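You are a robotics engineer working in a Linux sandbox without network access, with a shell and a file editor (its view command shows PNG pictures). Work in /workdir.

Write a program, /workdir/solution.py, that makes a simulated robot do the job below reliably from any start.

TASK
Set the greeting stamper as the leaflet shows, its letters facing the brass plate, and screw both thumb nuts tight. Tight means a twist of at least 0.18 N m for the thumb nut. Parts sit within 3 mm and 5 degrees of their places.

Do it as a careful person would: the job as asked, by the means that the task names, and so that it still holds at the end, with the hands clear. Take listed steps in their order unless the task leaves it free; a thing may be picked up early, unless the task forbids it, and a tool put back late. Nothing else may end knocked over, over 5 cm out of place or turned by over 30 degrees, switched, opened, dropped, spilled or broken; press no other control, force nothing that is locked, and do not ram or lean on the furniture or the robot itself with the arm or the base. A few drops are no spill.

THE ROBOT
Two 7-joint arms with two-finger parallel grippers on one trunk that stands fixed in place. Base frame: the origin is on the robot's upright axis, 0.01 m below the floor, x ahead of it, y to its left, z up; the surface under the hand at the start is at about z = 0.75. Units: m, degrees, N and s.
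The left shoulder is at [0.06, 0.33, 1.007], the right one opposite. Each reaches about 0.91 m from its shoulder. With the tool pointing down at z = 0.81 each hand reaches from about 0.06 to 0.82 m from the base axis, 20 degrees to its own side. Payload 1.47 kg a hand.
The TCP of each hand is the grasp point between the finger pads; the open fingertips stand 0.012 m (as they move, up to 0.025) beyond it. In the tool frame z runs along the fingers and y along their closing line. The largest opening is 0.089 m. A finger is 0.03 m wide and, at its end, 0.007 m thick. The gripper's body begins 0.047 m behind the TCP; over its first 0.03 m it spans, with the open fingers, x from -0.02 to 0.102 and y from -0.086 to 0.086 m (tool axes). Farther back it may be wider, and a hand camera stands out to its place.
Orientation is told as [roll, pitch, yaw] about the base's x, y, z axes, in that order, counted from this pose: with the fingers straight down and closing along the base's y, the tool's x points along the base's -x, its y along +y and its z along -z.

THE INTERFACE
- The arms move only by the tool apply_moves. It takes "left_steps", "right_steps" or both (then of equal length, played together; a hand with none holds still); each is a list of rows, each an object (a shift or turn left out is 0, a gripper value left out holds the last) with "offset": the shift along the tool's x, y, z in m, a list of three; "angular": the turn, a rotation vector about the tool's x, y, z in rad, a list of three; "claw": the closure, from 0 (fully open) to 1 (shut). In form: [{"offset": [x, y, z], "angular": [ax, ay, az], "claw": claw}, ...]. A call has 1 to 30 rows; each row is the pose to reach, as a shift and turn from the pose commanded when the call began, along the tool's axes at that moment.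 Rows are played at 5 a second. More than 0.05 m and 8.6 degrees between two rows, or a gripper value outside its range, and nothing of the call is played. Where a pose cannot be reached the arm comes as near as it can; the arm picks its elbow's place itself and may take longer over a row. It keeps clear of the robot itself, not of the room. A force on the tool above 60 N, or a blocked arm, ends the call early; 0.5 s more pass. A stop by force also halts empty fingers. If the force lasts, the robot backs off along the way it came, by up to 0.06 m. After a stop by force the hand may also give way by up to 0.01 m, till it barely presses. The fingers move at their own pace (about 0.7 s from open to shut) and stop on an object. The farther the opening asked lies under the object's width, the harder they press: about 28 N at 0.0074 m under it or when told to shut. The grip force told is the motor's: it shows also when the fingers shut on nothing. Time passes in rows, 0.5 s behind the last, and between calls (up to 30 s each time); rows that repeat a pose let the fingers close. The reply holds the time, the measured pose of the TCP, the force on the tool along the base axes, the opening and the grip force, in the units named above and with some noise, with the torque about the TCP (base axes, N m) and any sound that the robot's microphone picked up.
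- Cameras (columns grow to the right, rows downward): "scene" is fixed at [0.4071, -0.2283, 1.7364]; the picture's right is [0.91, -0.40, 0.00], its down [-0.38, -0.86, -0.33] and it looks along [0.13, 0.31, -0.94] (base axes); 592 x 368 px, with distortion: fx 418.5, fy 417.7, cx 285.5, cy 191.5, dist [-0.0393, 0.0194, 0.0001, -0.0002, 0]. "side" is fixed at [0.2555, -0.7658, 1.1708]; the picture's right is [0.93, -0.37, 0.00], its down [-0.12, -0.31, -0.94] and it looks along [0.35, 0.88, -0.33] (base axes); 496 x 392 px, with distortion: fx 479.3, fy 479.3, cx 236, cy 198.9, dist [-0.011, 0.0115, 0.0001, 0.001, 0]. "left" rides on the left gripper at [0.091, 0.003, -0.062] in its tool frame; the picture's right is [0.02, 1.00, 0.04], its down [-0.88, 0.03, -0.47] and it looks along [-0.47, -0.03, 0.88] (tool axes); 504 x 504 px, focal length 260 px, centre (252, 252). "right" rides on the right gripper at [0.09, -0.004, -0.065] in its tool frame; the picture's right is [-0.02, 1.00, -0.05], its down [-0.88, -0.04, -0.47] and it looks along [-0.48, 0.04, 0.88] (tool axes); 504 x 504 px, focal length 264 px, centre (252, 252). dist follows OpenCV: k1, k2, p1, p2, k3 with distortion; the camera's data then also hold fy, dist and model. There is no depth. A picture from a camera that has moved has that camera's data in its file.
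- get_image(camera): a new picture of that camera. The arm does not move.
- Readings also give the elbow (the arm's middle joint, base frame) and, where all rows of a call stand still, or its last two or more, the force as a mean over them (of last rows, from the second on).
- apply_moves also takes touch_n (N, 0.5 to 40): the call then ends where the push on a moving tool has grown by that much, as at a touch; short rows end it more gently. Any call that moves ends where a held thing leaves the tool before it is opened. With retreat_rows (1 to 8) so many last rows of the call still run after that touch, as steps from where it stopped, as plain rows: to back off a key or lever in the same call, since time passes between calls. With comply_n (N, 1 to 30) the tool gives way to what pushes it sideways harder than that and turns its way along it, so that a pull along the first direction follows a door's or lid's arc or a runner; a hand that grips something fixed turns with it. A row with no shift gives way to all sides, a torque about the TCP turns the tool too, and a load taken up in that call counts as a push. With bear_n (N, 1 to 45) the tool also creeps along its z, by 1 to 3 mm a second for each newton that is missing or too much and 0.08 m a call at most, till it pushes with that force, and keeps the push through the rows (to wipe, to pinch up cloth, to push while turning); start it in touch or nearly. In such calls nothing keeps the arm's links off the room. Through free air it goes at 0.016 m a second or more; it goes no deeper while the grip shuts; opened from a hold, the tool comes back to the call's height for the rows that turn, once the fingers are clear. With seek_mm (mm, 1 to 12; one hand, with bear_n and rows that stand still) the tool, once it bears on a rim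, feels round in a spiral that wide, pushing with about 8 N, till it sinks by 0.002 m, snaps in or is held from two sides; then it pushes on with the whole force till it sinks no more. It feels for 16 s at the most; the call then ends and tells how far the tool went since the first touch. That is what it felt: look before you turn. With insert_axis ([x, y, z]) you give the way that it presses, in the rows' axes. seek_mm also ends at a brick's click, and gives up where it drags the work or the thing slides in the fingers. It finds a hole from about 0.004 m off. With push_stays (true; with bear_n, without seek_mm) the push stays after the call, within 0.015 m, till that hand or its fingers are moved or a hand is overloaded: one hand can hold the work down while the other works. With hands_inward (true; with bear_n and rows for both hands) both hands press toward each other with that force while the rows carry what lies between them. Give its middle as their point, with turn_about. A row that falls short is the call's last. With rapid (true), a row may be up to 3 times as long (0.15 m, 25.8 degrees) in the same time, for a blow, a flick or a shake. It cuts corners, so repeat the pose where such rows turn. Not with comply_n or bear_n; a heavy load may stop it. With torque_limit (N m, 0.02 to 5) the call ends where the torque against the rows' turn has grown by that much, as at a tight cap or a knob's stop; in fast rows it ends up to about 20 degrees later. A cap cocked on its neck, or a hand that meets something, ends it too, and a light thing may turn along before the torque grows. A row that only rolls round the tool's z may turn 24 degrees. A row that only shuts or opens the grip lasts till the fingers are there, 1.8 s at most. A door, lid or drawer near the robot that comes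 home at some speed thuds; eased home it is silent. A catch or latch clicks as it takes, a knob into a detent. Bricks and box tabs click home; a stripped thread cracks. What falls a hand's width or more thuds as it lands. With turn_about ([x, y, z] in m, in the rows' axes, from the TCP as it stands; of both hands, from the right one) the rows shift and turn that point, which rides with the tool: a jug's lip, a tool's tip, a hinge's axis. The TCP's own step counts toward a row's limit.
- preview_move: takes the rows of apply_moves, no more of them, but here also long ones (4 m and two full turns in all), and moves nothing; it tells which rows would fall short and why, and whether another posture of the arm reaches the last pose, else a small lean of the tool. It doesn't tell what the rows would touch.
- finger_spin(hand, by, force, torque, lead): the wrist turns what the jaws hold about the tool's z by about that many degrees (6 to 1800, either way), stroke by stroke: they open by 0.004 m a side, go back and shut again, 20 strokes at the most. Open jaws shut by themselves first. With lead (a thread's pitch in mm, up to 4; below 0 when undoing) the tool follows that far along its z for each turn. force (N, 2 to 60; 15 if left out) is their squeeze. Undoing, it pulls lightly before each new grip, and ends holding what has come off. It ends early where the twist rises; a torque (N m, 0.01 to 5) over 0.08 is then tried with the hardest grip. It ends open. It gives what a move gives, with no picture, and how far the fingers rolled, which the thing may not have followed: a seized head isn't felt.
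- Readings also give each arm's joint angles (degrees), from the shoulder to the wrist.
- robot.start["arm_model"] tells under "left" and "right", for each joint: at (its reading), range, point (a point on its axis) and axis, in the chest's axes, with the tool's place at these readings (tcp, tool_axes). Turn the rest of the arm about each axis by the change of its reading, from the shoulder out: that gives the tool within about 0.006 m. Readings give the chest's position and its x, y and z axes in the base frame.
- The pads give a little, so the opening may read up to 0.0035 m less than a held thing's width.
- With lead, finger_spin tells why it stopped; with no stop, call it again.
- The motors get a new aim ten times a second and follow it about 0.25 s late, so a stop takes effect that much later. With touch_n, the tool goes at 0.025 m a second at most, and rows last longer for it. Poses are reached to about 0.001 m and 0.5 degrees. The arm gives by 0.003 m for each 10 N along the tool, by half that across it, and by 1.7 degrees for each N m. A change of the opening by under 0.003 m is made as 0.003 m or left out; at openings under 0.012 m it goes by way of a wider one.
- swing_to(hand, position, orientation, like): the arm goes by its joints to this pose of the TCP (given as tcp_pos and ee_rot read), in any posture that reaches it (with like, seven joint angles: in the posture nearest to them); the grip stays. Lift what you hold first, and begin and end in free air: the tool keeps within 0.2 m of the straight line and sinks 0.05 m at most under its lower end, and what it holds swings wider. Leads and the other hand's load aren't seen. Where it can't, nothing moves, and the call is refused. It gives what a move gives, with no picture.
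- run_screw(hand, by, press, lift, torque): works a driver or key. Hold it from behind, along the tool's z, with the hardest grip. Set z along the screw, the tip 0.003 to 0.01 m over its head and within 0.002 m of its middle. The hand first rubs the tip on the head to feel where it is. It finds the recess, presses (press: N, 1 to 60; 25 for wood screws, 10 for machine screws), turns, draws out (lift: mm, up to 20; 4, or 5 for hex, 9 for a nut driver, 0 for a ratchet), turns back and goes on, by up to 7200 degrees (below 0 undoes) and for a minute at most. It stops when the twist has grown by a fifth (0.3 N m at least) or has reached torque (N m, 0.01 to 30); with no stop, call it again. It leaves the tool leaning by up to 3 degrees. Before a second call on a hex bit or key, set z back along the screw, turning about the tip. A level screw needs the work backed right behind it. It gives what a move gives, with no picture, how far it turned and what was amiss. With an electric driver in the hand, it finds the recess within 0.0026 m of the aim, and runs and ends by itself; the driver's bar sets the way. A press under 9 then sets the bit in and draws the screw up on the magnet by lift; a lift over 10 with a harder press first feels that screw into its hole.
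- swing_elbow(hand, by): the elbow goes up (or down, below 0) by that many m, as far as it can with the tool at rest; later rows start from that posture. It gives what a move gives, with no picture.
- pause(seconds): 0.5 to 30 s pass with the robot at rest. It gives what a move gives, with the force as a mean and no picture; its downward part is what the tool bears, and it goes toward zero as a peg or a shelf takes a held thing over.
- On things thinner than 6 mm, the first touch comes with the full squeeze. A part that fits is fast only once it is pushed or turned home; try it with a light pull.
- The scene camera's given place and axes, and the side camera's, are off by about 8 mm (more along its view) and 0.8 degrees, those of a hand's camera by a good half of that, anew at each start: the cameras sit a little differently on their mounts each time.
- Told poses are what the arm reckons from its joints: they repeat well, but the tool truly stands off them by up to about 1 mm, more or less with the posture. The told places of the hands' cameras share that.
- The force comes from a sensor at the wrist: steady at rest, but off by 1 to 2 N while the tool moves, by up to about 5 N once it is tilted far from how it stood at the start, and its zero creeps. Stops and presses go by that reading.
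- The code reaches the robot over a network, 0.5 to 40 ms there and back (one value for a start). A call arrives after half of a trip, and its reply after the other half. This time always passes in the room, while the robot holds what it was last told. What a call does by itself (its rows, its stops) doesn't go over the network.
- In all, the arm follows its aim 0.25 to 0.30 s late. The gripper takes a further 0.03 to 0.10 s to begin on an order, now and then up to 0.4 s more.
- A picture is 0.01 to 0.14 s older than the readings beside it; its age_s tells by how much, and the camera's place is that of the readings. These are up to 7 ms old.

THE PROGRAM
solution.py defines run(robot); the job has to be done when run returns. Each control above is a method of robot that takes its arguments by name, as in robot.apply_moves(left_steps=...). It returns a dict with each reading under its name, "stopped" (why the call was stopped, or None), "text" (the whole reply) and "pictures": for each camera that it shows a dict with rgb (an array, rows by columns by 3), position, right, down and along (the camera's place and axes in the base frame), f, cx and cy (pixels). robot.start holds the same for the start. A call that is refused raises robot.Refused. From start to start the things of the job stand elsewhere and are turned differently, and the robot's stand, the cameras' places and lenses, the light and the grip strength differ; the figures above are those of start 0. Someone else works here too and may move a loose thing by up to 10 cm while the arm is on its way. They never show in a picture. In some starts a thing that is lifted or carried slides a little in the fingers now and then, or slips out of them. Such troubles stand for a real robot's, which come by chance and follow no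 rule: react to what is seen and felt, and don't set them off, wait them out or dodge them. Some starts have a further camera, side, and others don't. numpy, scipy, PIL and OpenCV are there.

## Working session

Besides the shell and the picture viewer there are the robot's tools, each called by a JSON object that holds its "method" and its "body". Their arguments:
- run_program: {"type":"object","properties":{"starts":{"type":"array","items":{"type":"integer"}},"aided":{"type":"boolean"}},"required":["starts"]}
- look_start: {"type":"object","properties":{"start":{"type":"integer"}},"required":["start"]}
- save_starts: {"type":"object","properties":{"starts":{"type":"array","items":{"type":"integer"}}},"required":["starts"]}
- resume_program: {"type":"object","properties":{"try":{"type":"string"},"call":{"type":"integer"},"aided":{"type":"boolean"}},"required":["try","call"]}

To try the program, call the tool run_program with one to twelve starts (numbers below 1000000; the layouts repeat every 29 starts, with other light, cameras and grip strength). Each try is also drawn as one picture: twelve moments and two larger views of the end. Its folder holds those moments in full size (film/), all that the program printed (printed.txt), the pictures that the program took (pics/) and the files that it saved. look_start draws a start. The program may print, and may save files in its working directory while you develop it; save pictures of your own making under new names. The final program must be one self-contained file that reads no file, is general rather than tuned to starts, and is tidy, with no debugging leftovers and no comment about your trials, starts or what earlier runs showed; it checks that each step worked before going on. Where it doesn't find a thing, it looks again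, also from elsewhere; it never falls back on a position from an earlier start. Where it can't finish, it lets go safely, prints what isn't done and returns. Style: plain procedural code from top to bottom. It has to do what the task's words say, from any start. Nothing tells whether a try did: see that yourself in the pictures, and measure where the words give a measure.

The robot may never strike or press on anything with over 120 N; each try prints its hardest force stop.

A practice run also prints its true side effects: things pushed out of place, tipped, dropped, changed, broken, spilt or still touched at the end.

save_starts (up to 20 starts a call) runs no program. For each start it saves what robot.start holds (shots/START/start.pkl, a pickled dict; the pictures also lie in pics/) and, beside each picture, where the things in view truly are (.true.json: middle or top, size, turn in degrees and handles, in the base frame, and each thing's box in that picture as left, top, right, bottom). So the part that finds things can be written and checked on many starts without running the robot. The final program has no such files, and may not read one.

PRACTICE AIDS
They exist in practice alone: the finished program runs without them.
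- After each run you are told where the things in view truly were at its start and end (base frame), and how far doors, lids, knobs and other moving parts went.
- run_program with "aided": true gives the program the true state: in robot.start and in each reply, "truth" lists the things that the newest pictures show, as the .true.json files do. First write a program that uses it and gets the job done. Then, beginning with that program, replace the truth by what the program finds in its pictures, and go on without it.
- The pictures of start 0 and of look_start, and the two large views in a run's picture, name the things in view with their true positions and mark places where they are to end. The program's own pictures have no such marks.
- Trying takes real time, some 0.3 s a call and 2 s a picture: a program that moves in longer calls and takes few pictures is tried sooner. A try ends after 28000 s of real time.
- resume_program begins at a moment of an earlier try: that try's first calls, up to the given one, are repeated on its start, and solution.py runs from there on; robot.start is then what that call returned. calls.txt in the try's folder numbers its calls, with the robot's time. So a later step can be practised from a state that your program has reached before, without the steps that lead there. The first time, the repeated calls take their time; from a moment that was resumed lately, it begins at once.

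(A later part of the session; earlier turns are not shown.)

```bash
cd /workdir && cat src/p1.py src/p2.py
```

```text
"""Assemble the greeting stamper: five type blocks, the cover and two thumb nuts.

Lengths are in mm and angles in degrees, except at the robot's interface.
Poses are 4x4 matrices in the base frame. All that is known is kept in the dict `job`.
"""
import functools
import itertools

import cv2
import numpy as np
from numpy.linalg import inv, norm
from scipy.spatial.transform import Rotation

SIDE = {"left": 1, "right": -1}
OTHER = {"left": "right", "right": "left"}
DOWN = np.diag([-1.0, 1.0, -1.0, 1.0])
UP = np.array([0.0, 0.0, 1.0])


# ---------------------------------------------------------------- geometry

def nudge(values):
    """Pose(s) from shift and rotation vector, given as the last axis of six values."""
    values = np.asarray(values, float)
    poses = np.tile(np.eye(4), values.shape[:-1] + (1, 1))
    poses[..., :3, :3] = Rotation.from_rotvec(values[..., 3:6], degrees=True).as_matrix()
    poses[..., :3, 3] = values[..., :3]
    return poses


def shift(x=0.0, y=0.0, z=0.0):
    pose = np.eye(4)
    pose[:3, 3] = x, y, z
    return pose


def turn(x=0.0, y=0.0, z=0.0):
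    return nudge([0, 0, 0, x, y, z])


def moved_to(pose, position):
    return shift(*(position - pose[:3, 3])) @ pose


def apply(pose, points):
    return np.asarray(points, float) @ pose[:3, :3].T + pose[:3, 3]


def rotation_vector(pose):
    return Rotation.from_matrix(pose[:3, :3]).as_rotvec(degrees=True)


def apart(first, second):
    """Distance and angle between two poses."""
    between = inv(first) @ second
    return norm(between[:3, 3]), norm(rotation_vector(between))


def unit(vector):
    return vector / np.maximum(norm(vector, axis=-1, keepdims=True), 1e-9)


def bearing(vector):
    return np.degrees(np.arctan2(vector[1], vector[0]))


def wrap(angle, period=360):
    return (angle + period / 2) % period - period / 2


def lean_of(axis):
    """The rotation vector that tips the vertical over into this axis."""
    angle = np.degrees(np.arccos(np.clip(axis[2], -1, 1)))
    return unit(np.array([-axis[1], axis[0], 0.0])) * angle


def lean_and_yaw(pose):
    lean = lean_of(pose[:3, 2])
    return lean, bearing((turn(*-lean) @ pose)[:3, 0])


def box(x, y, z, rounded=False):
    """A solid from its three extents: (pose, half sizes, is it an upright cylinder)."""
    extents = np.array([x, y, z], float)
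    return shift(*extents.mean(1)), np.ptp(extents, axis=1) / 2, rounded


def cylinder(x, radius, z):
    return box((x - radius, x + radius), (-radius, radius), z, True)


def clearance(points, solids):
    """The least distance from the points to the solids, below zero inside one."""
    least = np.inf
    middle = points.mean(0)
    extent = norm(points - middle, axis=1).max()
    for pose, half, rounded in solids:
        if norm(pose[:3, 3] - middle) - norm(half) - extent > min(least, 40):
            continue
        local = (points - pose[:3, 3]) @ pose[:3, :3]
        over = np.abs(local) - half
        if rounded:
            over = np.c_[np.hypot(local[:, 0], local[:, 1]) - half[0], over[:, 2]]
        least = min(least, (norm(np.maximum(over, 0), axis=1) + np.minimum(over.max(1), 0)).min())
    return min(least, 40)


def hidden(eye, points, solids, margin):
    """Which points the solids, grown by the margin, hide from the eye, or from each of a column of eyes."""
    covered = np.zeros(np.shape(points - eye)[:-1], bool)
    for pose, half, rounded in solids:
        origin = (eye - pose[:3, 3]) @ pose[:3, :3]
        rays = (points - pose[:3, 3]) @ pose[:3, :3] - origin
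        enter, leave = 0.0, 1.0
        with np.errstate(all="ignore"):
            for axis in range(3):
                middle, width = -origin[..., axis] / rays[..., axis], (half[axis] + margin) / np.abs(rays[..., axis])
                enter, leave = np.fmax(enter, middle - width), np.fmin(leave, middle + width)
            if rounded:
                a, b, c = ((u * v)[..., :2].sum(-1) for u, v in ((rays, rays), (rays, origin), (origin, origin)))
                root = np.sqrt(b * b - a * (c - (half[0] + margin) ** 2))
                enter, leave = np.maximum(enter, (-b - root) / a), np.minimum(leave, (root - b) / a)
        covered |= enter < leave
    return covered


# ---------------------------------------------------------------- shapes of the parts and the hand
# An edge sample is a point and its direction. The parts' sizes are multiplied by job["scale"].
# The brass plate and the blocks' front letters lie on each part's -y side.

def line(start, end, count, trim=0.12):
    start, end = np.array(start, float), np.array(end, float)
    points = start + (end - start) * np.linspace(trim, 1 - trim, count)[:, None]
    return np.c_[points, np.tile(unit(end - start), (count, 1))]


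def rectangle(x, length, width, z, counts, trims=(0.14, 0.14)):
    corners = [(x + a * length / 2, b * width / 2, z) for a, b in ((-1, -1), (1, -1), (1, 1), (-1, 1))]
    return np.vstack([line(corners[i], corners[(i + 1) % 4], counts[i % 2], trims[i % 2]) for i in range(4)])


def uprights(length, width, z, count):
    return np.vstack([line((a * length / 2, b * width / 2, z[0]), (a * length / 2, b * width / 2, z[1]), count)
                      for a in (-1, 1) for b in (-1, 1)])


def circle(x, radius, z, count):
    a = np.arange(count) * 2 * np.pi / count
    return np.c_[x + radius * np.cos(a), radius * np.sin(a), 0 * a + z, -np.sin(a), np.cos(a), 0 * a]


POCKETS = (-48, -24, 0, 24, 48)
STUDS = (-78, 78)
FRAME_TOP, BLOCK_TOP, STUD_TOP = 15.5, 30, 50
BLOCK_SEAT, COVER_SEAT, NUT_SEAT, THREAD_START = 1.3, 31.8, 42.1, 47.6
HEAD_MIDDLE = 22.5
HEAD_HALF = np.array([10.8, 13.8, 7.5])

SHAPES = {
    "frame": {
        "solids": [box((-94, 94), (-23, 23), (0, FRAME_TOP))] + [cylinder(x, 3, (0, STUD_TOP)) for x in STUDS],
        "edges": np.vstack([rectangle(0, 187.7, 45.73, FRAME_TOP, (44, 12), (0.04, 0.14)),
                            rectangle(0, 187.7, 46.1, 4.5, (0, 8))]
                           + [line((a * 34, b * 23.05, 4.5), (a * 86, b * 23.05, 4.5), 14, 0)
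                              for a in (-1, 1) for b in (-1, 1)]
                           + [rectangle(x, 18.72, 22.65, FRAME_TOP, (5, 6)) for x in POCKETS]
                           + [circle(x * 1.002, 2, 49.7, 10) for x in STUDS]),
        "barrels": [(x, 3.1, heights, count) for x in STUDS for heights, count in (((17, 44), 8), ((43.5, 48), 4))]},
    "block": {
        "solids": [box((-10.8, 10.8), (-13.8, 13.8), (15, BLOCK_TOP)), box((-9, 9), (-11, 11), (0, 15))],
        "edges": np.vstack([rectangle(0, 21.5, 27.6, 30.35, (9, 11)), rectangle(0, 21.9, 28, 15.3, (9, 11)),
                            rectangle(0, 18.2, 22.1, 3.3, (6, 8)),
                            uprights(21.6, 27.7, (15, BLOCK_TOP), 6), uprights(18.2, 22.1, (3, 15), 5)]),
        "barrels": []},
    "cover": {
        "solids": [box((-94, 94), (-14, 14), (0, 10)), cylinder(0, 15, (39, 50)), cylinder(0, 11, (10, 56))],
        "edges": np.vstack([rectangle(0, 187.65, 27.9, z, (36, 8), (0.04, 0.2)) for z in (0.1, 10)]
                           + [circle(x, 3.2, 10, 14) for x in STUDS] + [circle(0, 14.9, 50, 24)]),
        "barrels": [(0, 14.9, (41, 50), 4)]},
    "nut": {
        "solids": [cylinder(0, 12.9, (4.6, 12)), cylinder(0, 8, (0, 12.9))],
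        "edges": np.vstack([circle(0, 12.75, 4.55, 30), circle(0, 12.1, 12.95, 36), circle(0, 2.9, 12.9, 16)]),
        "barrels": [(0, 12.85, (5, 12), 4)]},
}

# Outline of one finger in the tool frame, fully open and shut.
FINGER_EDGES = {
    "open": np.vstack([line((-14.45, 44.43, -22), (-14.45, 44.43, 6), 24, 0),
                       line((-10.5, 44.29, 10.53), (10.5, 44.29, 10.53), 16, 0),
                       line((15.12, 46.5, 10.53), (15.12, 49.8, 10.53), 5, 0),
                       line((15.85, 51.35, -4), (15.85, 51.35, 7.5), 10, 0)]),
    "shut": np.vstack([line((15.07, 2.2, 22.66), (15.07, 5.2, 22.66), 5, 0),
                       line((15.97, 5.98, 6), (15.97, 5.98, 21), 10, 0),
                       line((10.22, 8, 10.52), (10.22, 11, 10.52), 5, 0),
                       line((8.13, 12.92, -12), (8.13, 12.92, 5), 12, 0)]),
}
FULL_OPENING = 88.8


def kind_of(name):
    """Parts are named like "frame", "red block" or "first nut"."""
    return name.split()[-1]


def solids_of(job, name, pose):
    scale = job["scale"]
    return [(pose @ shift(*place[:3, 3] * scale), half * scale, rounded)
            for place, half, rounded in SHAPES[kind_of(name)]["solids"]]


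def other_solids(job, *left_out):
    return [solid for name, pose in job["parts"].items() if name not in left_out
            for solid in solids_of(job, name, pose)]


def put(job, name, pose):
    """Note a part's pose. The frame stands level, and what is fitted to it goes with it."""
    if name == "frame":
        pose = shift(*pose[:3, 3]) @ turn(z=bearing(pose[:3, 0]))
        job["parts"].update({other: pose @ seat for other, seat in job["fitted"].items()})
    job["parts"][name] = pose


def fingertip(opening):
    """How far the fingertips stand beyond the TCP at this opening."""
    return np.sqrt(55 ** 2 - (opening / 2 - 8.95) ** 2) - 30.2


def hand_solids(opening):
    """Fingers, links and body in the tool frame."""
    inner, tip = opening / 2, fingertip(opening)
    solids = [box((-38, 38), (-56, 56), (-150, -47))]
    for side in (-1, 1):
        solids += [box((-16, 16), (side * inner, side * (inner + 7)), (tip - 14, tip)),
                   box((-16, 16), (side * inner, side * (inner + 13)), (tip - 48, tip - 14)),
                   box((-19, 19), (side * (inner - 3), side * (inner + 24)), (-50, tip - 46)),
                   box((-12, 12), (side * inner, side * (inner * 0.6 + 60)), (-80, tip - 60))]
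    return solids


def surface_points(solids, spacing):
    clouds = []
    for pose, half, rounded in solids:
        step = spacing * max(1, half.min() / 10)
        grid = np.array(list(itertools.product(*[np.linspace(-1, 1, int(2 * h / step) + 2) for h in half])))
        grid = grid[np.abs(grid).max(1) == 1]
        if rounded:
            grid[:, :2] /= np.maximum(norm(grid[:, :2], axis=1, keepdims=True), 1)
        clouds.append(apply(pose, grid * half))
    return np.vstack(clouds)


@functools.cache
def gripper_points(opening):
    plug, bracket = box((-66, -38), (-28, 28), (-120, -70)), box((38, 85), (-10, 10), (-120, -85))
    return surface_points(hand_solids(opening) + [plug, bracket, cylinder(0, 45, (-290, -150))], 9)


CAMERA_POINTS = surface_points([box((-15, 15), (-15, 15), (-28, 2))], 9)


def hand_points(job, hand, opening):
    """Points all over the hand and its camera, in the tool frame."""
    return np.vstack([gripper_points(round(opening)), apply(job["camera"][hand], CAMERA_POINTS)])


def held_by(job, hand):
    return job["held"][hand][0] if hand in job["held"] else None


def laden_points(job, hand):
    """Points all over the hand as it is now and over what it holds, in the tool frame."""
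    load = [surface_points(solids_of(job, *job["held"][hand]), 9)] if hand in job["held"] else []
    return np.vstack([hand_points(job, hand, opening_of(job, hand))] + load)


# ---------------------------------------------------------------- moving the arms

def tool_pose(job, hand):
    reply = job["reply"]
    pose = shift(*np.array(reply[hand + "_tcp_pos"]) * 1000)
    pose[:3, :3] = Rotation.from_euler("xyz", reply[hand + "_ee_rot"], degrees=True).as_matrix()
    return pose @ DOWN


def opening_of(job, hand):
    return job["reply"][hand + "_width"] * 1000


def heading(job, hand, point):
    return bearing(point - job["shoulder"][hand])


def posture(job, hand, tool):
    """With the elbow up: the wrist's place, its distance from the shoulder, its bend and its roll.

    The roll runs from 0 to 360; the last joint's stops lie at both ends.
    """
    along = tool[:3, 2]
    flange = tool[:3, 3] - 247 * along - job["shoulder"][hand]
    forearm = unit(flange)
    for _ in range(4):
        outward = unit(forearm - (forearm @ along) * along)
        wrist = flange - 76 * outward
        span = norm(wrist)
        sag = np.arccos(np.clip((span ** 2 + 351.2 ** 2 - 297.7 ** 2) / (2 * span * 351.2), -1, 1)) + 0.2225
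        forearm = wrist / span * np.cos(sag) - unit(UP - wrist * wrist[2] / span ** 2) * np.sin(sag)
    roll = SIDE[hand] * -bearing((-outward @ tool[:3, 0], outward @ tool[:3, 1])) % 360
    return wrist + job["shoulder"][hand], span, np.degrees(np.arccos(forearm @ along)), roll


def reachable(job, hand, tool):
    wrist, span, bend, roll = posture(job, hand, tool)
    return (260 < span < 636 and 22 < bend < 140 and 28 < roll < 332
            and wrist[2] > job["board_top"] + 130 and wrist[0] > 230 and SIDE[hand] * tool[1, 3] > -200)


def path_between(job, hand, start, end, start_roll=None, step=35, angle_step=7.5):
    """Poses along the straight way, turning the way round that the wrist's stops allow."""
    lean, yaw = np.transpose(np.array([lean_and_yaw(pose @ DOWN) for pose in (start, end)], object))
    if start_roll is None:
        start_roll = posture(job, hand, start)[3]
    expected = (SIDE[hand] * (posture(job, hand, end)[3] - start_roll)
                + wrap(heading(job, hand, end[:3, 3]) - heading(job, hand, start[:3, 3])))
    swing = expected + wrap(yaw[1] - yaw[0] - expected)
    way = end[:3, 3] - start[:3, 3]
    count = 1 + int(max(norm(way) / step, (abs(swing) + norm(lean[1] - lean[0])) / angle_step))
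    return [shift(*start[:3, 3] + way * t) @ turn(*lean[0] + (lean[1] - lean[0]) * t)
            @ turn(z=yaw[0] + swing * t) @ DOWN for t in np.arange(1, count + 1) / count]


def play(job, hand, poses, opening=None, pressing=False, **options):
    """Send the tool through the poses. Returns why it stopped, or None. A pressing tool need not get there."""
    for first in range(0, len(poses), 30):
        batch = poses[first:first + 30]
        steps = [inv(job["aim"][hand]) @ pose for pose in batch]
        rows = [{"offset": (step[:3, 3] / 1000).tolist(), "angular": np.radians(rotation_vector(step)).tolist()}
                for step in steps]
        if opening is not None:
            rows[0]["claw"] = float(np.clip(1 - opening / FULL_OPENING, 0, 1))
        job["reply"] = job["robot"].apply_moves(**{hand + "_steps": rows}, **options)
        reached, stopped = tool_pose(job, hand), job["reply"]["stopped"]
        error = inv(batch[-1]) @ reached
        error = np.r_[error[:3, 3], rotation_vector(error)]
        # Small errors are mostly the joints' play; larger ones mean that the commanded pose was changed.
        if pressing and not stopped:
            error *= 0
        elif stopped or np.abs(error).max() > 3:
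            error *= np.abs(error) > 0.7
        else:
            error *= np.where(np.abs(error) > 1.2, 0.8, 0.1)
        job["aim"][hand] = batch[-1] @ nudge(error)
        if stopped or norm(error[:3]) > 6:
            return stopped or "fell short"
    return None


def glide(job, hand, target, opening=None, step=35, **options):
    roll = job["reply"][hand + "_joint angles"][6] + 180
    return play(job, hand, path_between(job, hand, job["aim"][hand], target, roll, step), opening, **options)


def set_opening(job, hand, opening):
    play(job, hand, [job["aim"][hand]] * 3, opening)
    return opening_of(job, hand)


def rise(job, hand, height):
    return glide(job, hand, shift(z=height) @ job["aim"][hand], step=15)


def upright_tool(job, hand, position, roll, outward_lean=0.0):
    """A downward tool pose, by the wrist's roll and the fingers' lean away from the shoulder."""
    ahead = heading(job, hand, np.array(position, float))
    return shift(*position) @ turn(z=ahead) @ turn(y=-outward_lean) @ turn(z=SIDE[hand] * roll) @ DOWN


def straighten_arm(job, hand):
    """In free air, bring the arm back to its plain posture with the elbow up."""
    tool = job["aim"][hand]
    joints = job["reply"][hand + "_joint angles"]
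    if abs(joints[2]) < 20:
        return
    like = [float(-SIDE[hand] * heading(job, hand, tool[:3, 3])), 0.0, 0.0, joints[3], 0.0, 70.0,
            float(posture(job, hand, tool)[3] - 180)]
    angles = Rotation.from_matrix((tool @ DOWN)[:3, :3]).as_euler("xyz", degrees=True)
    try:
        job["reply"] = job["robot"].swing_to(hand=hand, position=(tool[:3, 3] / 1000).tolist(),
                                             orientation=angles.tolist(), like=like)
    except job["robot"].Refused:
        return
    if apart(tool_pose(job, hand), tool)[0] > 3:
        job["aim"][hand] = tool_pose(job, hand)


def park(job, hand):
    """Take a hand up and back to its own side, out of the other's way."""
    rest = upright_tool(job, hand, job["shoulder"][hand] + [360, 70 * SIDE[hand], 0], 70)
    if apart(job["aim"][hand], rest)[0] < 10:
        return
    headroom = job["board_top"] + 150 - job["aim"][hand][2, 3]
    if headroom > 0:
        rise(job, hand, headroom)
    glide(job, hand, rest)
    straighten_arm(job, hand)


def travel(job, hand, target):
    """Go up, across and down to the target, no higher than the things on the way ask for. True if it arrived."""
    if held_by(job, OTHER[hand]) != "frame":
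        park(job, OTHER[hand])
    points, solids = laden_points(job, hand), other_solids(job, held_by(job, hand)) + job["furniture"]
    start, roll = job["aim"][hand], job["reply"][hand + "_joint angles"][6] + 180
    ends = min(clearance(apply(pose, points), solids) for pose in (start, target))
    if norm((target - start)[:2, 3]) > 40:
        # Loose parts may have been moved unseen, so a long way leads over the tallest of them.
        solids.append(box((0, 1200), (-900, 900), (0, job["board_top"] + 56)))
    for height in min(start[2, 3], target[2, 3]) + np.arange(0, 200, 12):
        raised = [shift(z=max(0, height - pose[2, 3])) @ pose for pose in (start, target)]
        across = path_between(job, hand, *raised, roll, step=25)
        if all(clearance(apply(pose, points), solids) > np.clip(ends - 3, 12, 18) for pose in raised + across):
            break
    ascent, descent = ([shift(z=z) @ pose for z in np.arange(0, height - pose[2, 3] - 0.1, 15)] + [top]
                       for pose, top in zip((start, target), raised))
    if play(job, hand, ascent[1:] + [raised[0]] + across + descent[::-1]):
        return False
    if abs(job["reply"][hand + "_joint angles"][2]) > 35:
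        try:
            job["reply"] = job["robot"].swing_elbow(hand=hand, by=0.2)
        except job["robot"].Refused:
            pass
    return True
```

```bash
cd /workdir && cat src/p3.py
```

```text
# ---------------------------------------------------------------- pictures and edge fitting

def told_camera(picture):
    pose = shift(*np.array(picture["position"]) * 1000)
    axes = np.array([picture["right"], picture["down"], picture["along"]]).T
    pose[:3, :3] = Rotation.from_matrix(axes).as_matrix()
    return pose


def make_view(job, hand, picture):
    smooth = cv2.GaussianBlur(np.asarray(picture["rgb"], np.float32), (0, 0), 0.7)
    return {"hand": hand, "tool": told_camera(picture) @ inv(job["told_camera"][hand]),
            "opening": opening_of(job, hand), "image": smooth,
            "focal": picture["f"], "centre": np.array([picture["cx"], picture["cy"]]) - 0.5}


def take_view(job, hand):
    job["reply"] = job["robot"].pause(seconds=0.5)
    return make_view(job, hand, job["robot"].get_image(camera=hand)["pictures"][hand])


def camera_of(job, view):
    return view["tool"] @ job["camera"][view["hand"]]


def to_pixels(view, points):
    """Pixels of points given in the camera's own frame."""
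    return points[..., :2] / np.maximum(points[..., 2:], 1) * view["focal"] + view["centre"]


def project(job, view, points):
    return to_pixels(view, apply(inv(camera_of(job, view)), points))


def on_plane(job, view, pixel, height):
    """Where the ray through a pixel meets the level plane at this height."""
    camera = camera_of(job, view)
    ray = camera[:3, :3] @ np.r_[(pixel - view["centre"]) / view["focal"], 1]
    return camera[:3, 3] + ray * (height - camera[2, 3]) / min(ray[2], -1e-3)


def lookup(image, pixels):
    """The image's values at a two-dimensional array of pixels."""
    pixels = pixels.astype(np.float32)
    return cv2.remap(image, pixels[..., 0], pixels[..., 1], cv2.INTER_LINEAR, borderMode=cv2.BORDER_REPLICATE)


def in_sight(job, view, points, solids=(), margin=1.5):
    """Which points lie in the picture, hidden neither by the hand nor by the solids."""
    pixels = project(job, view, points)
    inside = (pixels.min(1) > 5) & (pixels < np.array(view["image"].shape[1::-1]) - 6).all(1)
    hand = [(view["tool"] @ pose, half, rounded) for pose, half, rounded in hand_solids(view["opening"])]
    inside[inside] = ~hidden(camera_of(job, view)[:3, 3], points[inside], hand + list(solids), margin)
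    return inside


def visible_edges(job, view, name, pose):
    """The part's edge samples, at nominal size, that this view shows. A fitted cover's count as the frame's."""
    shape = SHAPES[kind_of(name)]
    eye = apply(inv(pose), camera_of(job, view)[:3, 3]) / job["scale"]
    samples = [shape["edges"]]
    for x, radius, (low, high), count in shape["barrels"]:
        for side in (-1, 1):
            a = np.arctan2(eye[1], eye[0] - x) + side * np.arccos(min(1, radius / np.hypot(eye[0] - x, eye[1])))
            foot = (x + radius * np.cos(a), radius * np.sin(a))
            samples.append(line(foot + (low,), foot + (high,), count))
    samples = np.vstack(samples)
    samples = samples[~hidden(eye, samples[:, :3], shape["solids"], -0.3)]
    margin = 0 if any(name == held for held, _ in job["held"].values()) else 1.5
    samples = samples[in_sight(job, view, apply(pose, samples[:, :3] * job["scale"]), other_solids(job, name), margin)]
    if name == "frame" and "cover" in job["fitted"]:
        on_cover = visible_edges(job, view, "cover", pose @ job["fitted"]["cover"])
        samples = np.vstack([samples, on_cover + [0, 0, COVER_SEAT, 0, 0, 0]])
    return samples


def trace(view, samples, poses):
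    """Pixels and unit tangents of edge samples, for a stack of poses in the camera's frame."""
    rotations = np.swapaxes(poses[:, :3, :3], 1, 2)
    points = samples[:, :3] @ rotations + poses[:, None, :3, 3]
    pixels = to_pixels(view, points)
    return pixels, unit(to_pixels(view, points + samples[:, 3:] @ rotations) - pixels)


def nearest_edges(view, pixels, tangents, reach):
    """Search across each sample for an edge. Returns its pixel, the normal and whether there is one."""
    normals = tangents[:, ::-1] * [1, -1]
    steps = np.arange(-reach - 1, reach + 1.01, 0.5)
    across = pixels[:, None] + normals[:, None] * steps[:, None]
    profile = np.mean([lookup(view["image"], across + tangents[:, None] * t) for t in (-1, 0, 1)], 0)
    slope = norm(profile[:, 2:] - profile[:, :-2], axis=2)
    peaks = (slope[:, 1:-1] >= slope[:, 2:]) & (slope[:, 1:-1] >= slope[:, :-2])
    best = np.argmax(np.sqrt(slope[:, 1:-1]) * peaks * np.exp(-0.6 * (steps[2:-2] / reach) ** 2), 1)
    index = np.arange(len(pixels))
    before, top, after = (slope[index, best + k] for k in range(3))
    offsets = steps[best + 2] + 0.25 * np.clip((before - after) / np.minimum(before - 2 * top + after, -1e-6), -1, 1)
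    return pixels + normals * offsets[:, None], normals, peaks[index, best] & (top > 4.5)


def edge_clarity(image, pixels, tangents, span=1.5):
    """From -1 to 1, how clearly the image shows an edge along each tangent."""
    across, along = (norm(lookup(image, pixels + way) - lookup(image, pixels - way), axis=2)
                     for way in (tangents[..., ::-1] * [span, -span], tangents * span))
    return np.tanh((across - along) / 35)


def search_edges(sights, place, trials):
    """Of the trial parameters, those that put the samples on the clearest edges.

    `sights` lists (view, samples); `place` maps a stack of parameters to a stack of poses for each sight.
    """
    softened = [cv2.GaussianBlur(view["image"], (0, 0), 0.9) for view, _ in sights]
    scores = [sum(edge_clarity(image, *trace(view, samples, poses)).sum(1)
                  for (view, samples), image, poses in zip(sights, softened, place(batch)))
              for batch in np.array_split(trials, 1 + len(trials) // 1500)]
    return trials[np.argmax(np.concatenate(scores))]


def fit_edges(sights, place, start, spread, reaches=(4, 3, 2, 1.5)):
    """Robust least squares on the edges, each parameter held to zero by its spread.

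    Returns the parameters and the share of the samples that lie on an edge.
    """
    values, stiffness = np.array(start, float), 1 / np.maximum(spread, 1e-4) ** 2
    for reach in reaches:
        stack = values + np.vstack([np.zeros(len(values)), np.eye(len(values)) * 0.01])
        misses = []
        for (view, samples), poses in zip(sights, place(stack)):
            pixels, tangents = trace(view, samples, poses)
            edges, normals, found = nearest_edges(view, pixels[0], tangents[0], reach)
            misses.append(((pixels - edges) * normals).sum(2)[:, found])
        misses = np.hstack(misses)
        slopes, change = (misses[1:] - misses[0]) / 0.01, np.zeros(len(values))
        for _ in range(10):
            weighted = slopes / (1 + ((misses[0] + change @ slopes) / (0.35 * reach)) ** 2) ** 2
            change = -np.linalg.solve(weighted @ slopes.T + np.diag(stiffness),
                                      weighted @ misses[0] + stiffness * values)
        values += change
    return values, np.sum(np.abs(misses[0] + change @ slopes) < 0.8) / sum(len(s) for _, s in sights)


def trial_grid(ranges, steps):
    axes = [np.linspace(-r, r, 2 * int(np.ceil(r / step)) + 1) for r, step in zip(ranges, steps)]
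    return np.stack(np.meshgrid(*axes), -1).reshape(-1, len(axes))


def fit_part(job, views, name, pose, ranges, spread, axes=None):
    """Fit a part's pose to the views. Returns the pose and the share of its edges that were found.

    It is sought within `ranges` and then refined within `spread`: six values each, along and about `axes`.
    """
    axes = shift(*pose[:3, 3]) if axes is None else axes
    sized = inv(axes) @ pose @ np.diag([job["scale"]] * 3 + [1])
    step = min(norm(camera_of(job, view)[:3, 3] - pose[:3, 3]) / view["focal"] for view in views) * 2.5
    angle_step = np.degrees(step / (85 if kind_of(name) in ("frame", "cover") else 16))
    values, quality = np.zeros(6), 0.0
    for stage in ("search", "fit"):
        sights = [(view, visible_edges(job, view, name, axes @ nudge(values) @ inv(axes) @ pose)) for view in views]
        sights = [(view, samples) for view, samples in sights if len(samples) >= 15]
        if not sights:
            return pose, 0.0
        cameras = [inv(camera_of(job, view)) @ axes for view, _ in sights]

        def place(stack):
            return [camera @ nudge(stack) @ sized for camera in cameras]

        if stage == "search":
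            values = search_edges(sights, place, trial_grid(ranges, [step] * 3 + [angle_step] * 3))
        else:
            values, quality = fit_edges(sights, place, values, np.array(spread))
    return axes @ nudge(values) @ inv(axes) @ pose, quality


def finger_sights(views):
    """The fingers' outlines, each in the mean of all the views with that opening."""
    sights = []
    for state, opening in (("open", FULL_OPENING), ("shut", 0)):
        alike = [view for view in views if abs(view["opening"] - opening) < 1]
        if alike:
            merged = dict(alike[0], image=np.mean([view["image"] for view in alike], 0))
            sights.append((merged, np.vstack([FINGER_EDGES[state], FINGER_EDGES[state] * [1, -1, 1, 1, -1, 1]])))
    return sights


def calibrate_on_fingers(job, hand, views):
    """Find how the camera truly sits on the hand from where it sees the fingers."""
    sights, told = finger_sights(views), job["told_camera"][hand]

    def place(stack):
        return [inv(nudge(stack) @ told)] * len(sights)

    values = search_edges(sights, place, trial_grid((13, 13, 15, 0, 0, 0), [1.0] * 6))
    values, quality = fit_edges(sights, place, values, np.array([5, 5, 5, 0.8, 0.5, 0.8]))
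    if quality > 0.6:
        job["camera"][hand], job["finger_sights"][hand] = nudge(values) @ told, sights
    return quality > 0.6
```

```bash
cd /workdir && cat src/p4.py
```

```text
# ---------------------------------------------------------------- finding things

# Hue range, least saturation and least brightness, in a picture balanced so that the board is grey 100.
PAINTS = {"red": (-22, 9, 0.42, 35), "orange": (11, 29, 0.56, 70), "green": (85, 165, 0.2, 20),
          "blue": (200, 243, 0.3, 25), "purple": (248, 305, 0.25, 25)}
BLOCKS = [colour + " block" for colour in PAINTS]
NUTS = ["first nut", "second nut"]
PLAN_STEP = 2.0
PLAN = np.stack(np.meshgrid(np.arange(240, 1000, PLAN_STEP), np.arange(-680, 680, PLAN_STEP)), -1)


def hue_saturation_value(image, grey):
    hue, saturation, value = cv2.split(cv2.cvtColor((image * 100 / grey).astype(np.float32), cv2.COLOR_RGB2HSV))
    return (hue + 40) % 360 - 40, saturation, value


def paint_mask(image, grey, colour):
    hue, saturation, value = hue_saturation_value(image, grey)
    low, high, least_saturation, least_value = PAINTS[colour]
    return ((hue > low) & (hue < high) & (saturation > least_saturation) & (value > least_value)).astype(np.uint8)


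def resample(job, view, points):
    """The colours that a view shows at a grid of points, and where it shows them."""
    coarse = points[::3, ::3]
    seen = in_sight(job, view, coarse.reshape(-1, 3), margin=3).reshape(coarse.shape[:2]).astype(np.uint8)
    seen = cv2.resize(seen, points.shape[1::-1], interpolation=cv2.INTER_NEAREST) > 0
    return lookup(view["image"], project(job, view, points)), seen


def plan_view(job, view, height):
    """The view redrawn as seen from straight above, for things this high above the board."""
    return resample(job, view, np.dstack([PLAN, np.full(PLAN.shape[:2], job["board_top"] + height)]))


def grey_of(job, view):
    """The colour that the grey board has in this view."""
    if "grey" not in view:
        colours, seen = plan_view(job, view, 0)
        if "board" in job:
            seen &= board_margin(job, PLAN) > 12
        colours = colours[seen]
        if len(colours) > 1500:
            warmth = colours[:, 0] / (colours[:, 2] + 1)
            colours = colours[warmth <= np.percentile(warmth, 85 if "board" in job else 25)]
            job["grey"][view["hand"]] = np.median(colours, 0)
        view["grey"] = job["grey"][view["hand"]]
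    return view["grey"]


def board_margin(job, places):
    """How far places lie inside the board's edge; below zero outside it."""
    pose, half = job["board"]
    return (half - np.abs((places[..., :2] - pose[:2, 3]) @ pose[:2, :2])).min(-1)


def before_leaflet(job, places):
    if "leaflet" not in job:
        return board_margin(job, places) > 0
    sheet = job["leaflet"]
    return (places[..., :2] - sheet[:2, 3]) @ sheet[:2, 1] < 0


def find_board(job, views):
    """The grey board, as a pose with x along it and y towards the leaflet, and its half sizes."""
    votes = np.zeros(PLAN.shape[:2])
    for view in views:
        colours, seen = plan_view(job, view, 0)
        _, saturation, value = hue_saturation_value(cv2.blur(colours, (3, 3)), grey_of(job, view))
        votes += seen * np.where((saturation < 0.15) & (value > 50) & (value < 150), 1, -1)
    mask = cv2.morphologyEx((votes > 0).astype(np.uint8), cv2.MORPH_OPEN, np.ones((9, 9)))
    outlines = cv2.findContours(mask, cv2.RETR_EXTERNAL, cv2.CHAIN_APPROX_NONE)[0]
    if not outlines:
        return False
    middle, size, angle = cv2.minAreaRect(max(outlines, key=cv2.contourArea))
    yaw = wrap(angle + 90 * (size[0] > size[1]), 180) - 90
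    half = np.array([max(size), min(size)]) * PLAN_STEP / 2
    if not (300 < half[0] < 460 and 115 < half[1] < 185):
        return False
    job["board"] = shift(*PLAN[0, 0] + np.array(middle) * PLAN_STEP) @ turn(z=yaw), half
    for view in views:
        del view["grey"]
    return True


def find_leaflet(job, views):
    """The sheet that leans back behind the board: origin at the middle of its foot, y up the page."""
    def sheet(stack):
        return job["board"][0] @ shift(0, job["board"][1][1] + 25, job["board_top"] - 4) @ nudge(stack) @ turn(55)

    rim = np.vstack([line((-210, 0, 0), (210, 0, 0), 20, 0.03), line((210, 0, 0), (210, 315, 0), 16, 0.03),
                     line((-210, 315, 0), (-210, 0, 0), 16, 0.03)])
    inward = np.cross(UP, rim[:, 3:])
    values, contrast = np.zeros(6), 0
    for ranges, step, band in (((48, 120, 10), 6, 7), ((8, 8, 2), 1.5, 3)):
        trials = values + trial_grid((ranges[1], ranges[0], 0, 0, 0, ranges[2]), [step] * 5 + [step / 4])
        poses, scores, count = sheet(trials), np.zeros(len(trials)), 1
        for view in views:
            seen = in_sight(job, view, apply(sheet(values), rim[:, :3]), margin=8)
            if seen.any():
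                whiteness = cv2.blur((view["image"] / grey_of(job, view)).min(2), (3, 3))
                in_camera = inv(camera_of(job, view)) @ poses
                inner, outer = (lookup(whiteness, trace(view, np.c_[rim[:, :3] + inward * side, inward][seen],
                                                        in_camera)[0]) for side in (band, -band))
                scores += np.clip(inner - outer, -0.8, 0.8).sum(1)
                count += seen.sum()
        values, contrast = trials[np.argmax(scores)], scores.max() / count
    if contrast > 0.2:
        job["leaflet"] = sheet(values)
    return contrast > 0.2


def update_furniture(job):
    top = job["board_top"]
    job["furniture"] = [box((200, 1300), (-900, 900), (0, top - 6))]
    if "board" in job:
        pose, half = job["board"]
        job["furniture"].append((pose @ shift(z=top - 50), np.r_[half + 5, 50], False))
    if "leaflet" in job:
        job["furniture"].append((job["leaflet"] @ shift(0, 158, -36), np.array([215, 163, 40]), False))


def template_matches(feature, seen, draw, size, yaws, count):
    """The best places of a drawn shape in a plan view, as (score, place, yaw)."""
    grid = np.stack(np.meshgrid(*[np.arange(-size, size + 0.1, PLAN_STEP)] * 2), -1)
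    feature = np.where(seen, feature, 0).astype(np.float32)
    scores = []
    for yaw in yaws:
        inside, around = draw(*np.abs(grid @ turn(z=yaw)[:2, :2]).transpose(2, 0, 1))
        around &= ~inside
        kernel = (inside / inside.sum() - around / around.sum()).astype(np.float32)
        unseen = cv2.filter2D((~seen).astype(np.float32), -1, np.abs(kernel))
        scores.append(cv2.filter2D(feature, -1, kernel) - 0.5 * unseen)
    best, best_yaw, matches = np.max(scores, 0), np.argmax(scores, 0), []
    for _ in range(count):
        cell = np.unravel_index(np.argmax(best), best.shape)
        matches.append((best[cell], PLAN[cell], yaws[best_yaw[cell]]))
        best[norm(PLAN - PLAN[cell], axis=2) < 25] = -1
    return matches


def paint_blobs(job, view, colour):
    """The convex outlines of the patches of a block's paint."""
    mask = paint_mask(view["image"], grey_of(job, view), colour)
    mask = cv2.morphologyEx(cv2.medianBlur(mask, 3), cv2.MORPH_CLOSE, np.ones((5, 5)))
    hulls = [cv2.convexHull(outline) for outline in cv2.findContours(mask, cv2.RETR_EXTERNAL, cv2.CHAIN_APPROX_SIMPLE)[0]]
    return [hull[:, 0].astype(np.float32) for hull in hulls if cv2.contourArea(hull) > 30]


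def blob_middle(hull):
    moments = cv2.moments(hull)
    return np.array([moments["m10"], moments["m01"]]) / moments["m00"]


def block_sightings(job, view, name):
    """Patches of the block's paint that have a block's size, as (score, place of the head, outline)."""
    sightings, camera = [], camera_of(job, view)
    for hull in paint_blobs(job, view, name.split()[0]):
        place = on_plane(job, view, blob_middle(hull), job["board_top"] + 18)
        ray = apply(inv(camera), place)
        area = cv2.contourArea(hull) * (ray[2] / view["focal"]) ** 2 * unit(ray)[2] / job["scale"] ** 2
        roundness = 4 * np.pi * cv2.contourArea(hull) / cv2.arcLength(hull, True) ** 2
        if 150 < area < 1500 and roundness > 0.55 and before_leaflet(job, place) and place[0] > PLAN[0, 0, 0]:
            sightings.append((roundness - 0.4 * abs(np.log(area / 720)), place, hull))
    return sightings


def sightings_of(job, view, name):
    """Where this view seems to show the part, as (score, rough pose)."""
    kind, scale, top = kind_of(name), job["scale"], job["board_top"]
    if kind == "block":
        return [(score, shift(*place[:2], top)) for score, place, _ in block_sightings(job, view, name)]
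    colours, seen = plan_view(job, view, 11)
    hue, saturation, _ = hue_saturation_value(colours, grey_of(job, view))
    seen &= before_leaflet(job, PLAN)
    if kind == "nut":
        brass = np.clip(1.6 - np.abs(hue - 41) / 9, 0, 1) * np.clip((saturation - 0.35) / 0.35, 0, 1.2)
        matches = template_matches(brass, seen, lambda x, y: (np.hypot(x, y) < 13 * scale, np.hypot(x, y) < 21),
                                   22, [0], 4)
    else:
        wood = np.clip((saturation - 0.1) / 0.2, 0, 1) * (np.abs(hue - 22) < 25)
        margin = board_margin(job, PLAN)
        beside_board = seen & (np.abs(margin + 40) < 25)
        if beside_board.any():
            table = np.median(colours[beside_board], 0)
            wood *= (margin > 12) | (norm(colours - table, axis=2) > 0.25 * norm(table))
        half_width = 23 if kind == "frame" else 14

        def draw(x, y):
            x, y = x / scale, y / scale
            return ((x < 94) & (y < half_width) & ((kind == "cover") | (x > 58) | (y > 9)),
                    (x < 104) & (y < half_width + 10))

        matches = template_matches(wood, seen, draw, 116, np.arange(0, 180, 5), 2)
    return [(score, shift(*place, top) @ turn(z=yaw)) for score, place, yaw in matches if score > 0.12]


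def likely_poses(job, views, name):
    """Rough poses of a part from several views, the best supported first, leaving out other parts' places."""
    sightings = sorted((found for view in views for found in sightings_of(job, view, name)), key=lambda s: -s[0])
    rivals = {"nut": NUTS + ["orange block"], "cover": ["frame"]}.get(kind_of(name), [])
    taken = [job["parts"][other][:2, 3] for other in rivals if other != name and other in job["parts"]]
    groups = []
    for score, pose in sightings:
        near = [group for group in groups if apart(group[1], pose)[0] < 25]
        if near:
            near[0][0] += 0.3 * score ** 2
        elif all(norm(pose[:2, 3] - place) > (45 if name == "cover" else 18) for place in taken):
            groups.append([score, pose])
    return [pose for _, pose in sorted(groups, key=lambda group: -group[0])]


def look_from(job, hand, pose):
    """Go there and take a view. Returns a list of that view, empty if the way was blocked."""
    return [take_view(job, hand)] if travel(job, hand, pose) else []


def survey(job, hand):
    """Look over one side of the table from high up."""
    stations = ((500, 260, 40, -8), (640, 300, 35, 8), (640, 90, 32, 20), (500, 60, 32, -5))
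    return [view for x, y, roll, lean in stations for view in
            look_from(job, hand, upright_tool(job, hand, (x, y * SIDE[hand], job["board_top"] + 250), roll, lean))]


def viewpoints(job, point, height, hands=SIDE):
    """A hand, and its free poses at this height over a point, by wrist roll. It leans if the point is far."""
    hands = sorted(hands, key=lambda hand: norm(point - job["shoulder"][hand]))
    for hand, (extra, lean) in itertools.product(hands, itertools.product((0, 30, 60), (0, 10, 20, 30, 40))):
        points, solids = laden_points(job, hand), other_solids(job, held_by(job, hand)) + job["furniture"]
        poses = {roll: upright_tool(job, hand, point, roll, lean) @ shift(z=-height - extra)
                 for roll in range(40, 321, 20)}
        poses = {roll: pose for roll, pose in poses.items()
                 if reachable(job, hand, pose) and clearance(apply(pose, points), solids) > 14}
        if len(poses) > 7:
            return hand, poses
    return hands[0], {}


def views_around(job, point, height, hands=SIDE):
    """Yield the growing list of close views of a point, from up to three sides."""
    hand, poses = viewpoints(job, point, height, hands)
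    rolls = (60, 180, 300) if job["reply"][hand + "_joint angles"][6] < 0 else (300, 180, 60)
    views = []
    for wanted in rolls if poses else ():
        views += look_from(job, hand, poses[min(poses, key=lambda roll: abs(roll - wanted))])
        if views:
            yield views


def view_facing(job, point, direction, height, hands=SIDE):
    """A list of one view of a point, with the camera standing off in this direction."""
    hand, poses = viewpoints(job, point, height, hands)
    return look_from(job, hand, max(poses.values(), key=lambda pose: pose[:3, 0] @ direction)) if poses else []


def block_faces():
    """Patches on a block, as (how it looks, outward normal, points)."""
    u, v = trial_grid((1, 1), (0.2, 0.2)).T
    one = np.ones(len(u))
    patches = [("letter", (0, 0, 1), np.c_[6.5 * u, 9 * v, BLOCK_TOP * one]),
               ("rubber", (0, 0, -1), np.c_[6 * u, 8 * v, 0 * one])]
    for side in (-1, 1):
        patches += [("plain" if side > 0 else "letter", (0, side, 0), np.c_[4.5 * u, side * 14 * one, 22.5 + 4.5 * v]),
                    ("plain", (side, 0, 0), np.c_[side * 11 * one, 9 * u, 22.5 + 4.5 * v]),
                    ("bare", (0, side, 0), np.c_[6 * u, side * 11.1 * one, 8 + 4 * v]),
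                    ("bare", (side, 0, 0), np.c_[side * 9.1 * one, 8 * u, 8 + 4 * v])]
    return patches


@functools.cache
def block_skin():
    """Evenly spread points on a block's head and shank, and their outward normals."""
    points, normals = [], []
    for (pose, half, _), normal in itertools.product(SHAPES["block"]["solids"], np.r_[np.eye(3), -np.eye(3)]):
        grid = trial_grid((half - 2.5) * (normal == 0), [6.3] * 3)
        points.append(apply(pose, grid + normal * half))
        normals.append(0 * grid + normal)
    return np.vstack(points), np.vstack(normals)


def block_scores(job, view, paint, poses, blur):
    """How well each of a stack of block poses puts its edges on edges and its head on the paint."""
    shape, (points, normals) = SHAPES["block"], block_skin()
    in_camera = inv(camera_of(job, view)) @ poses @ np.diag([job["scale"]] * 3 + [1])
    eyes, edges = inv(in_camera)[:, None, :3, 3], shape["edges"][::2]
    image, paint = (cv2.GaussianBlur(layer, (0, 0), blur) for layer in (view["image"], paint.astype(np.float32)))
    clarity = edge_clarity(image, *trace(view, edges, in_camera), 1.5 * blur)
    painted = lookup(paint, trace(view, np.c_[points, normals], in_camera)[0])
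    gain = np.where(points[:, 2] > 14.9, painted - 0.35, -painted)
    area = np.maximum(unit(eyes[:, 0]) @ normals.T, 0) * ~hidden(eyes, points, shape["solids"], -0.3)
    return ((clarity - 0.15) * ~hidden(eyes, edges[:, :3], shape["solids"], -0.3)).sum(1) + (gain * area).sum(1)


def search_block(job, views, name, middle, upright):
    """Likely poses of a block whose head is about at this middle, by rounds of trials round the best so far."""
    paints = [paint_mask(view["image"], grey_of(job, view), name.split()[0]) for view in views]
    to_foot, chance = shift(z=-HEAD_MIDDLE * job["scale"]), np.random.default_rng(0)
    turns = trial_grid((0, 0, 90), [7.5] * 3) if upright else Rotation.random(1500, chance).as_rotvec(degrees=True)
    heads = (shift(*middle) @ nudge(np.c_[0 * turns, turns]))[:, None]
    for kept, spread, blur in ((60, 3, 3), (24, 2, 3), (12, 1.4, 2), (8, 1, 1.5), (6, 0.6, 1.2), (4, 0, 1)):
        poses = heads.reshape(-1, 4, 4) @ to_foot
        scores = sum(block_scores(job, view, paint, poses, blur) for view, paint in zip(views, paints))
        scores = scores.reshape(heads.shape[:2])
        best = np.argsort(-scores.max(1))[:kept // 4 if upright else kept]
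        changes = chance.normal(0, spread, (len(best), 720 // kept, 6)) * ([1, 1, 1, 0, 0, 3] if upright else [1, 1, 1, 3, 3, 3])
        changes[:, 0] = 0
        heads = heads[best, scores[best].argmax(1), None] @ nudge(changes)
    return heads[:, 0] @ to_foot


def lettering_misfit(job, views, name, pose):
    """How badly the block's letters, plain faces and bare shank agree with the views if it has this pose."""
    misfit = 0.0
    for view, (look, normal, points) in itertools.product(views, block_faces()):
        eye = apply(inv(pose), camera_of(job, view)[:3, 3]) / job["scale"]
        places = apply(pose, points * job["scale"])
        seen = ~hidden(eye, points, SHAPES["block"]["solids"], -0.2) & in_sight(job, view, places, other_solids(job, name))
        weight = (unit(eye - points.mean(0)) @ normal - 0.12) * seen.mean()
        if weight > 0.02:
            colours, grey = lookup(view["image"], project(job, view, places[seen])[None]), grey_of(job, view)
            painted = paint_mask(colours, grey, name.split()[0])
            white = np.mean((hue_saturation_value(colours, grey)[1] < 0.3) & (painted == 0))
            lettered = min(white / 0.15, 1)
            misfit += weight * {"letter": 1 - lettered, "plain": lettered, "rubber": lettered,
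                                "bare": painted.mean() + white / 2}[look]
    return misfit


def fit_block(job, views, name, place):
    """The block's full pose from views of several sides, or None if they leave it in doubt."""
    showing, across, through = [], np.diag([0, 0, 0.02]), 0.02 * UP * place
    for view in views:
        near = [found for found in block_sightings(job, view, name) if norm(found[1][:2] - place[:2]) < 45]
        if near:
            spot = max(near, key=lambda found: found[0])[1]
            ray = unit(spot - camera_of(job, view)[:3, 3])
            across, through = across + np.eye(3) - np.outer(ray, ray), through + spot - ray * (ray @ spot)
            showing.append(view)
    if len(showing) < 2:
        return None
    fits = []
    for upright in (True, False):
        for pose in search_block(job, showing, name, np.linalg.solve(across, through), upright):
            pose, quality = fit_part(job, showing, name, pose, [0] * 6, (2, 2, 2, 6, 6, 6), shift(*middle_of(job, name, pose)))
            misfits = [lettering_misfit(job, showing, name, pose @ turn(z=yaw)) for yaw in (0, 180)]
            fits.append((quality - 0.2 * min(misfits) / len(showing), np.ptp(misfits), pose @ turn(z=180 * np.argmin(misfits))))
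        merit, certainty, pose = max(fits, key=lambda fit: fit[0])
        if merit > 0.7:
            break
    job["dbg"] = [(round(f[0],2),round(f[1],2)) for f in fits], pose
    if merit < (0.62 if len(views) < 3 else 0.48) or certainty < 0.1:
        return None
    flat = resting_flat(job, name, pose)
    return flat if apart(flat, pose)[1] < 5 else pose


def middle_of(job, name, pose):
    """The middle of the piece of a part that is gripped."""
    height = {"block": HEAD_MIDDLE, "nut": 8.5, "cover": 45, "frame": 9}[kind_of(name)]
    return apply(pose, (0, 0, height * job["scale"]))


def resting_flat(job, name, pose):
    """The pose turned about its middle until its most nearly upright axis is upright."""
    axis = pose[:3, np.argmax(np.abs(pose[2, :3]))]
    middle = middle_of(job, name, pose)
    return shift(*middle) @ turn(*-lean_of(axis * np.sign(axis[2]))) @ shift(*-middle) @ pose


def examine(job, name, rough):
    """Look closely at where a part seems to be. If it is there, note its exact pose and return True."""
    kind, known = kind_of(name), dict(job["parts"])
    put(job, name, rough)
    for views in views_around(job, middle_of(job, name, rough), {"frame": 110, "cover": 60}.get(kind, 55)):
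        if kind == "block":
            sightings = block_sightings(job, views[-1], name)
            if len(views) == 1 and not any(norm(place[:2] - rough[:2, 3]) < 50 for _, place, _ in sightings):
                break
            pose = fit_block(job, views, name, middle_of(job, name, rough))
        else:
            fits = [fit_part(job, views, name, moved_to(rough, [*rough[:2, 3], floor]),
                             (10, 10, 0, 0, 0, 0 if kind == "nut" else 4), (9, 9, 1, 0, 0, 0 if kind == "nut" else 4))
                    for floor in floors_at(job, name, rough[:3, 3])]
            pose, quality = max(fits, key=lambda fit: fit[1])
            if quality < 0.3:
                break
            if quality < 0.55 or len(views) < 2:
                continue
        if pose is not None:
            put(job, name, pose)
            job["examined"].add(name)
            return True
    job["parts"] = known
    return False


def floors_at(job, name, place):
    """The heights at which a part may stand there: on the board, on the table beside it or on the frame."""
    margin = board_margin(job, place)
    levels = [0] * int(margin > -15) + [-6] * int(margin < 10)
    if name != "frame" and (np.abs(apply(inv(job["parts"]["frame"]), place)[:2]) < (105, 28)).all():
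        levels += [FRAME_TOP, COVER_SEAT, NUT_SEAT, THREAD_START]
    return job["board_top"] + job["scale"] * np.array(levels)


def note_loose_parts(job, views):
    """Bring the rough places of all parts that are not yet fitted up to date."""
    for name in BLOCKS + ["cover"] + NUTS:
        if name not in job["fitted"]:
            poses = likely_poses(job, views, name)[:1]
            if poses and (name not in job["parts"] or apart(poses[0], job["parts"][name])[0] > 30):
                job["parts"][name] = poses[0]
                job["examined"].discard(name)


def locate(job, name):
    """Find a loose part exactly: where it was last seen, else round about there, else anywhere on the table."""
    if name in job["parts"]:
        last = job["parts"][name]
        if examine(job, name, last):
            return True
        views = next(views_around(job, np.r_[last[:2, 3], job["board_top"]], 190), [])
        if any(examine(job, name, rough) for rough in likely_poses(job, views, name)[:1]):
            return True
    for _ in range(2):
        views = survey(job, "left") + survey(job, "right")
        if any(examine(job, name, rough) for rough in likely_poses(job, views, name)[:4]):
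            return True
    return False


def plate_score(job, views, pose):
    """How much more the middle of the frame's -y side looks like brass than its ends do."""
    x, z = np.meshgrid(np.arange(-80, 81.0, 2), np.arange(5, 12.0))
    points = apply(pose, np.dstack([x, 0 * x - 23.5, z]) * job["scale"])
    view = max(views, key=lambda v: -unit(camera_of(job, v)[:3, 3] - pose[:3, 3]) @ pose[:3, 1])
    seen = in_sight(job, view, points.reshape(-1, 3), other_solids(job, "frame")).reshape(x.shape)
    colours = lookup(view["image"], project(job, view, points)) / grey_of(job, view)
    yellowness = (colours[..., 1] - colours[..., 2]) / (colours[..., 1] + 0.05)
    middle, ends = yellowness[seen & (np.abs(x) < 24)], yellowness[seen & (np.abs(x) > 38)]
    return np.median(middle) - np.median(ends) if min(len(middle), len(ends)) > 20 else 0.0


def calibrate_on_frame(job, hand, views, pose):
    """Fit the frame's pose, the parts' scale and the camera's seat together. Returns the pose, or None."""
    fingers, seat = job["finger_sights"][hand], job["camera"][hand]
    sights = [(view, visible_edges(job, view, "frame", pose)) for view in views]
    sights = [(view, samples) for view, samples in sights if len(samples) > 120]

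    def place(stack):
        from_tool = inv(nudge(stack[:, :6]) @ seat)
        frame = shift(*pose[:3, 3]) @ nudge(stack[:, 6:12]) @ moved_to(pose, np.zeros(3))
        frame[:, :3, :3] *= job["scale"] * (1 + stack[:, 12, None, None] / 100)
        return [from_tool @ inv(view["tool"]) @ frame for view, _ in sights] + [from_tool] * len(fingers)

    spread = np.array([0.2, 0.2, 0.2, 0.2, 0.6, 0.2, 5, 5, 9, 0.1, 0.1, 3, 5])
    values, quality = fit_edges(sights + fingers, place, np.zeros(13), spread, (3, 3, 2, 2, 1.5))
    if quality < 0.6 or len(sights) < 3:
        return None
    job["camera"][hand] = nudge(values[:6]) @ seat
    job["scale"] *= 1 + values[12] / 100
    return shift(*pose[:3, 3] + values[6:9]) @ turn(z=values[11]) @ moved_to(pose, np.zeros(3))


def size_up_frame(job, views, rough):
    """Find the frame's height and scale, both still unknown, from distant views. Returns pose, scale, quality."""
    sights = [(view, visible_edges(job, view, "frame", rough)) for view in views]
    sights = [(view, samples) for view, samples in sights if len(samples) > 120]
    if len(sights) < 2:
        return rough, 1.0, 0.0
    cameras = [inv(camera_of(job, view)) @ rough for view, _ in sights]

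    def place(stack):
        frame = nudge(stack[:, :6])
        frame[:, :3, :3] *= 1 + stack[:, 6, None, None] / 100
        return [camera @ frame for camera in cameras]

    trials = trial_grid((15, 12, 21, 0, 0, 4, 8), (3, 3, 3, 1, 1, 2, 4))
    values = search_edges([(view, samples[::3]) for view, samples in sights], place, trials)
    values, quality = fit_edges(sights, place, values, np.array([20, 20, 20, 0, 0, 5, 10]), (3, 2, 2, 1.5))
    return rough @ nudge(values[:6]), 1 + values[6] / 100, quality


def read_leaflet(job, view):
    """The blocks' names from left to right as steps 2 to 4 draw them, or None if that is not plain to see.

    Each step draws its new blocks in full colour, in one row, and those already set pale.
    """
    x, y = np.meshgrid(np.arange(-100, 200.0), np.arange(175, 245.0))
    colours, seen = resample(job, view, apply(job["leaflet"], np.dstack([x, y, 0 * x])))
    hue, saturation, _ = hue_saturation_value(colours, np.percentile(colours.reshape(-1, 3), 75, axis=0))
    found = []
    for colour, (low, high, least_saturation, _) in PAINTS.items():
        ink = cv2.blur(((hue > low) & (hue < high) & seen) * saturation ** 3, (20, 24))
        peak = ink >= 0.9 * ink.max()
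        if ink.max() < 0.15 * least_saturation ** 3:
            return None
        found.append((x[peak].mean(), y[peak].mean(), np.ptp(x[peak]), colour + " block"))
    across, heights, widths, order = zip(*sorted(found))
    return list(order) if min(np.diff(across)) > 12 and np.ptp(heights) < 15 and max(widths) < 20 else None


def leaflet_viewpoints(job):
    """Yield hands and poses that face the leaflet's upper row of pictures."""
    solids = other_solids(job) + job["furniture"]
    row = apply(job["leaflet"], (50, 235, 0))
    hands = sorted(SIDE, key=lambda hand: norm(row - job["shoulder"][hand]))
    for distance, lean, hand in itertools.product((280, 330, 380), (30, 42), hands):
        tool = upright_tool(job, hand, row, 35, lean)
        camera = tool @ job["camera"][hand]
        tool = shift(*row - camera[:3, 3] - distance * camera[:3, 2]) @ tool
        if reachable(job, hand, tool) and clearance(apply(tool, hand_points(job, hand, FULL_OPENING)), solids) > 30:
            yield hand, tool
```

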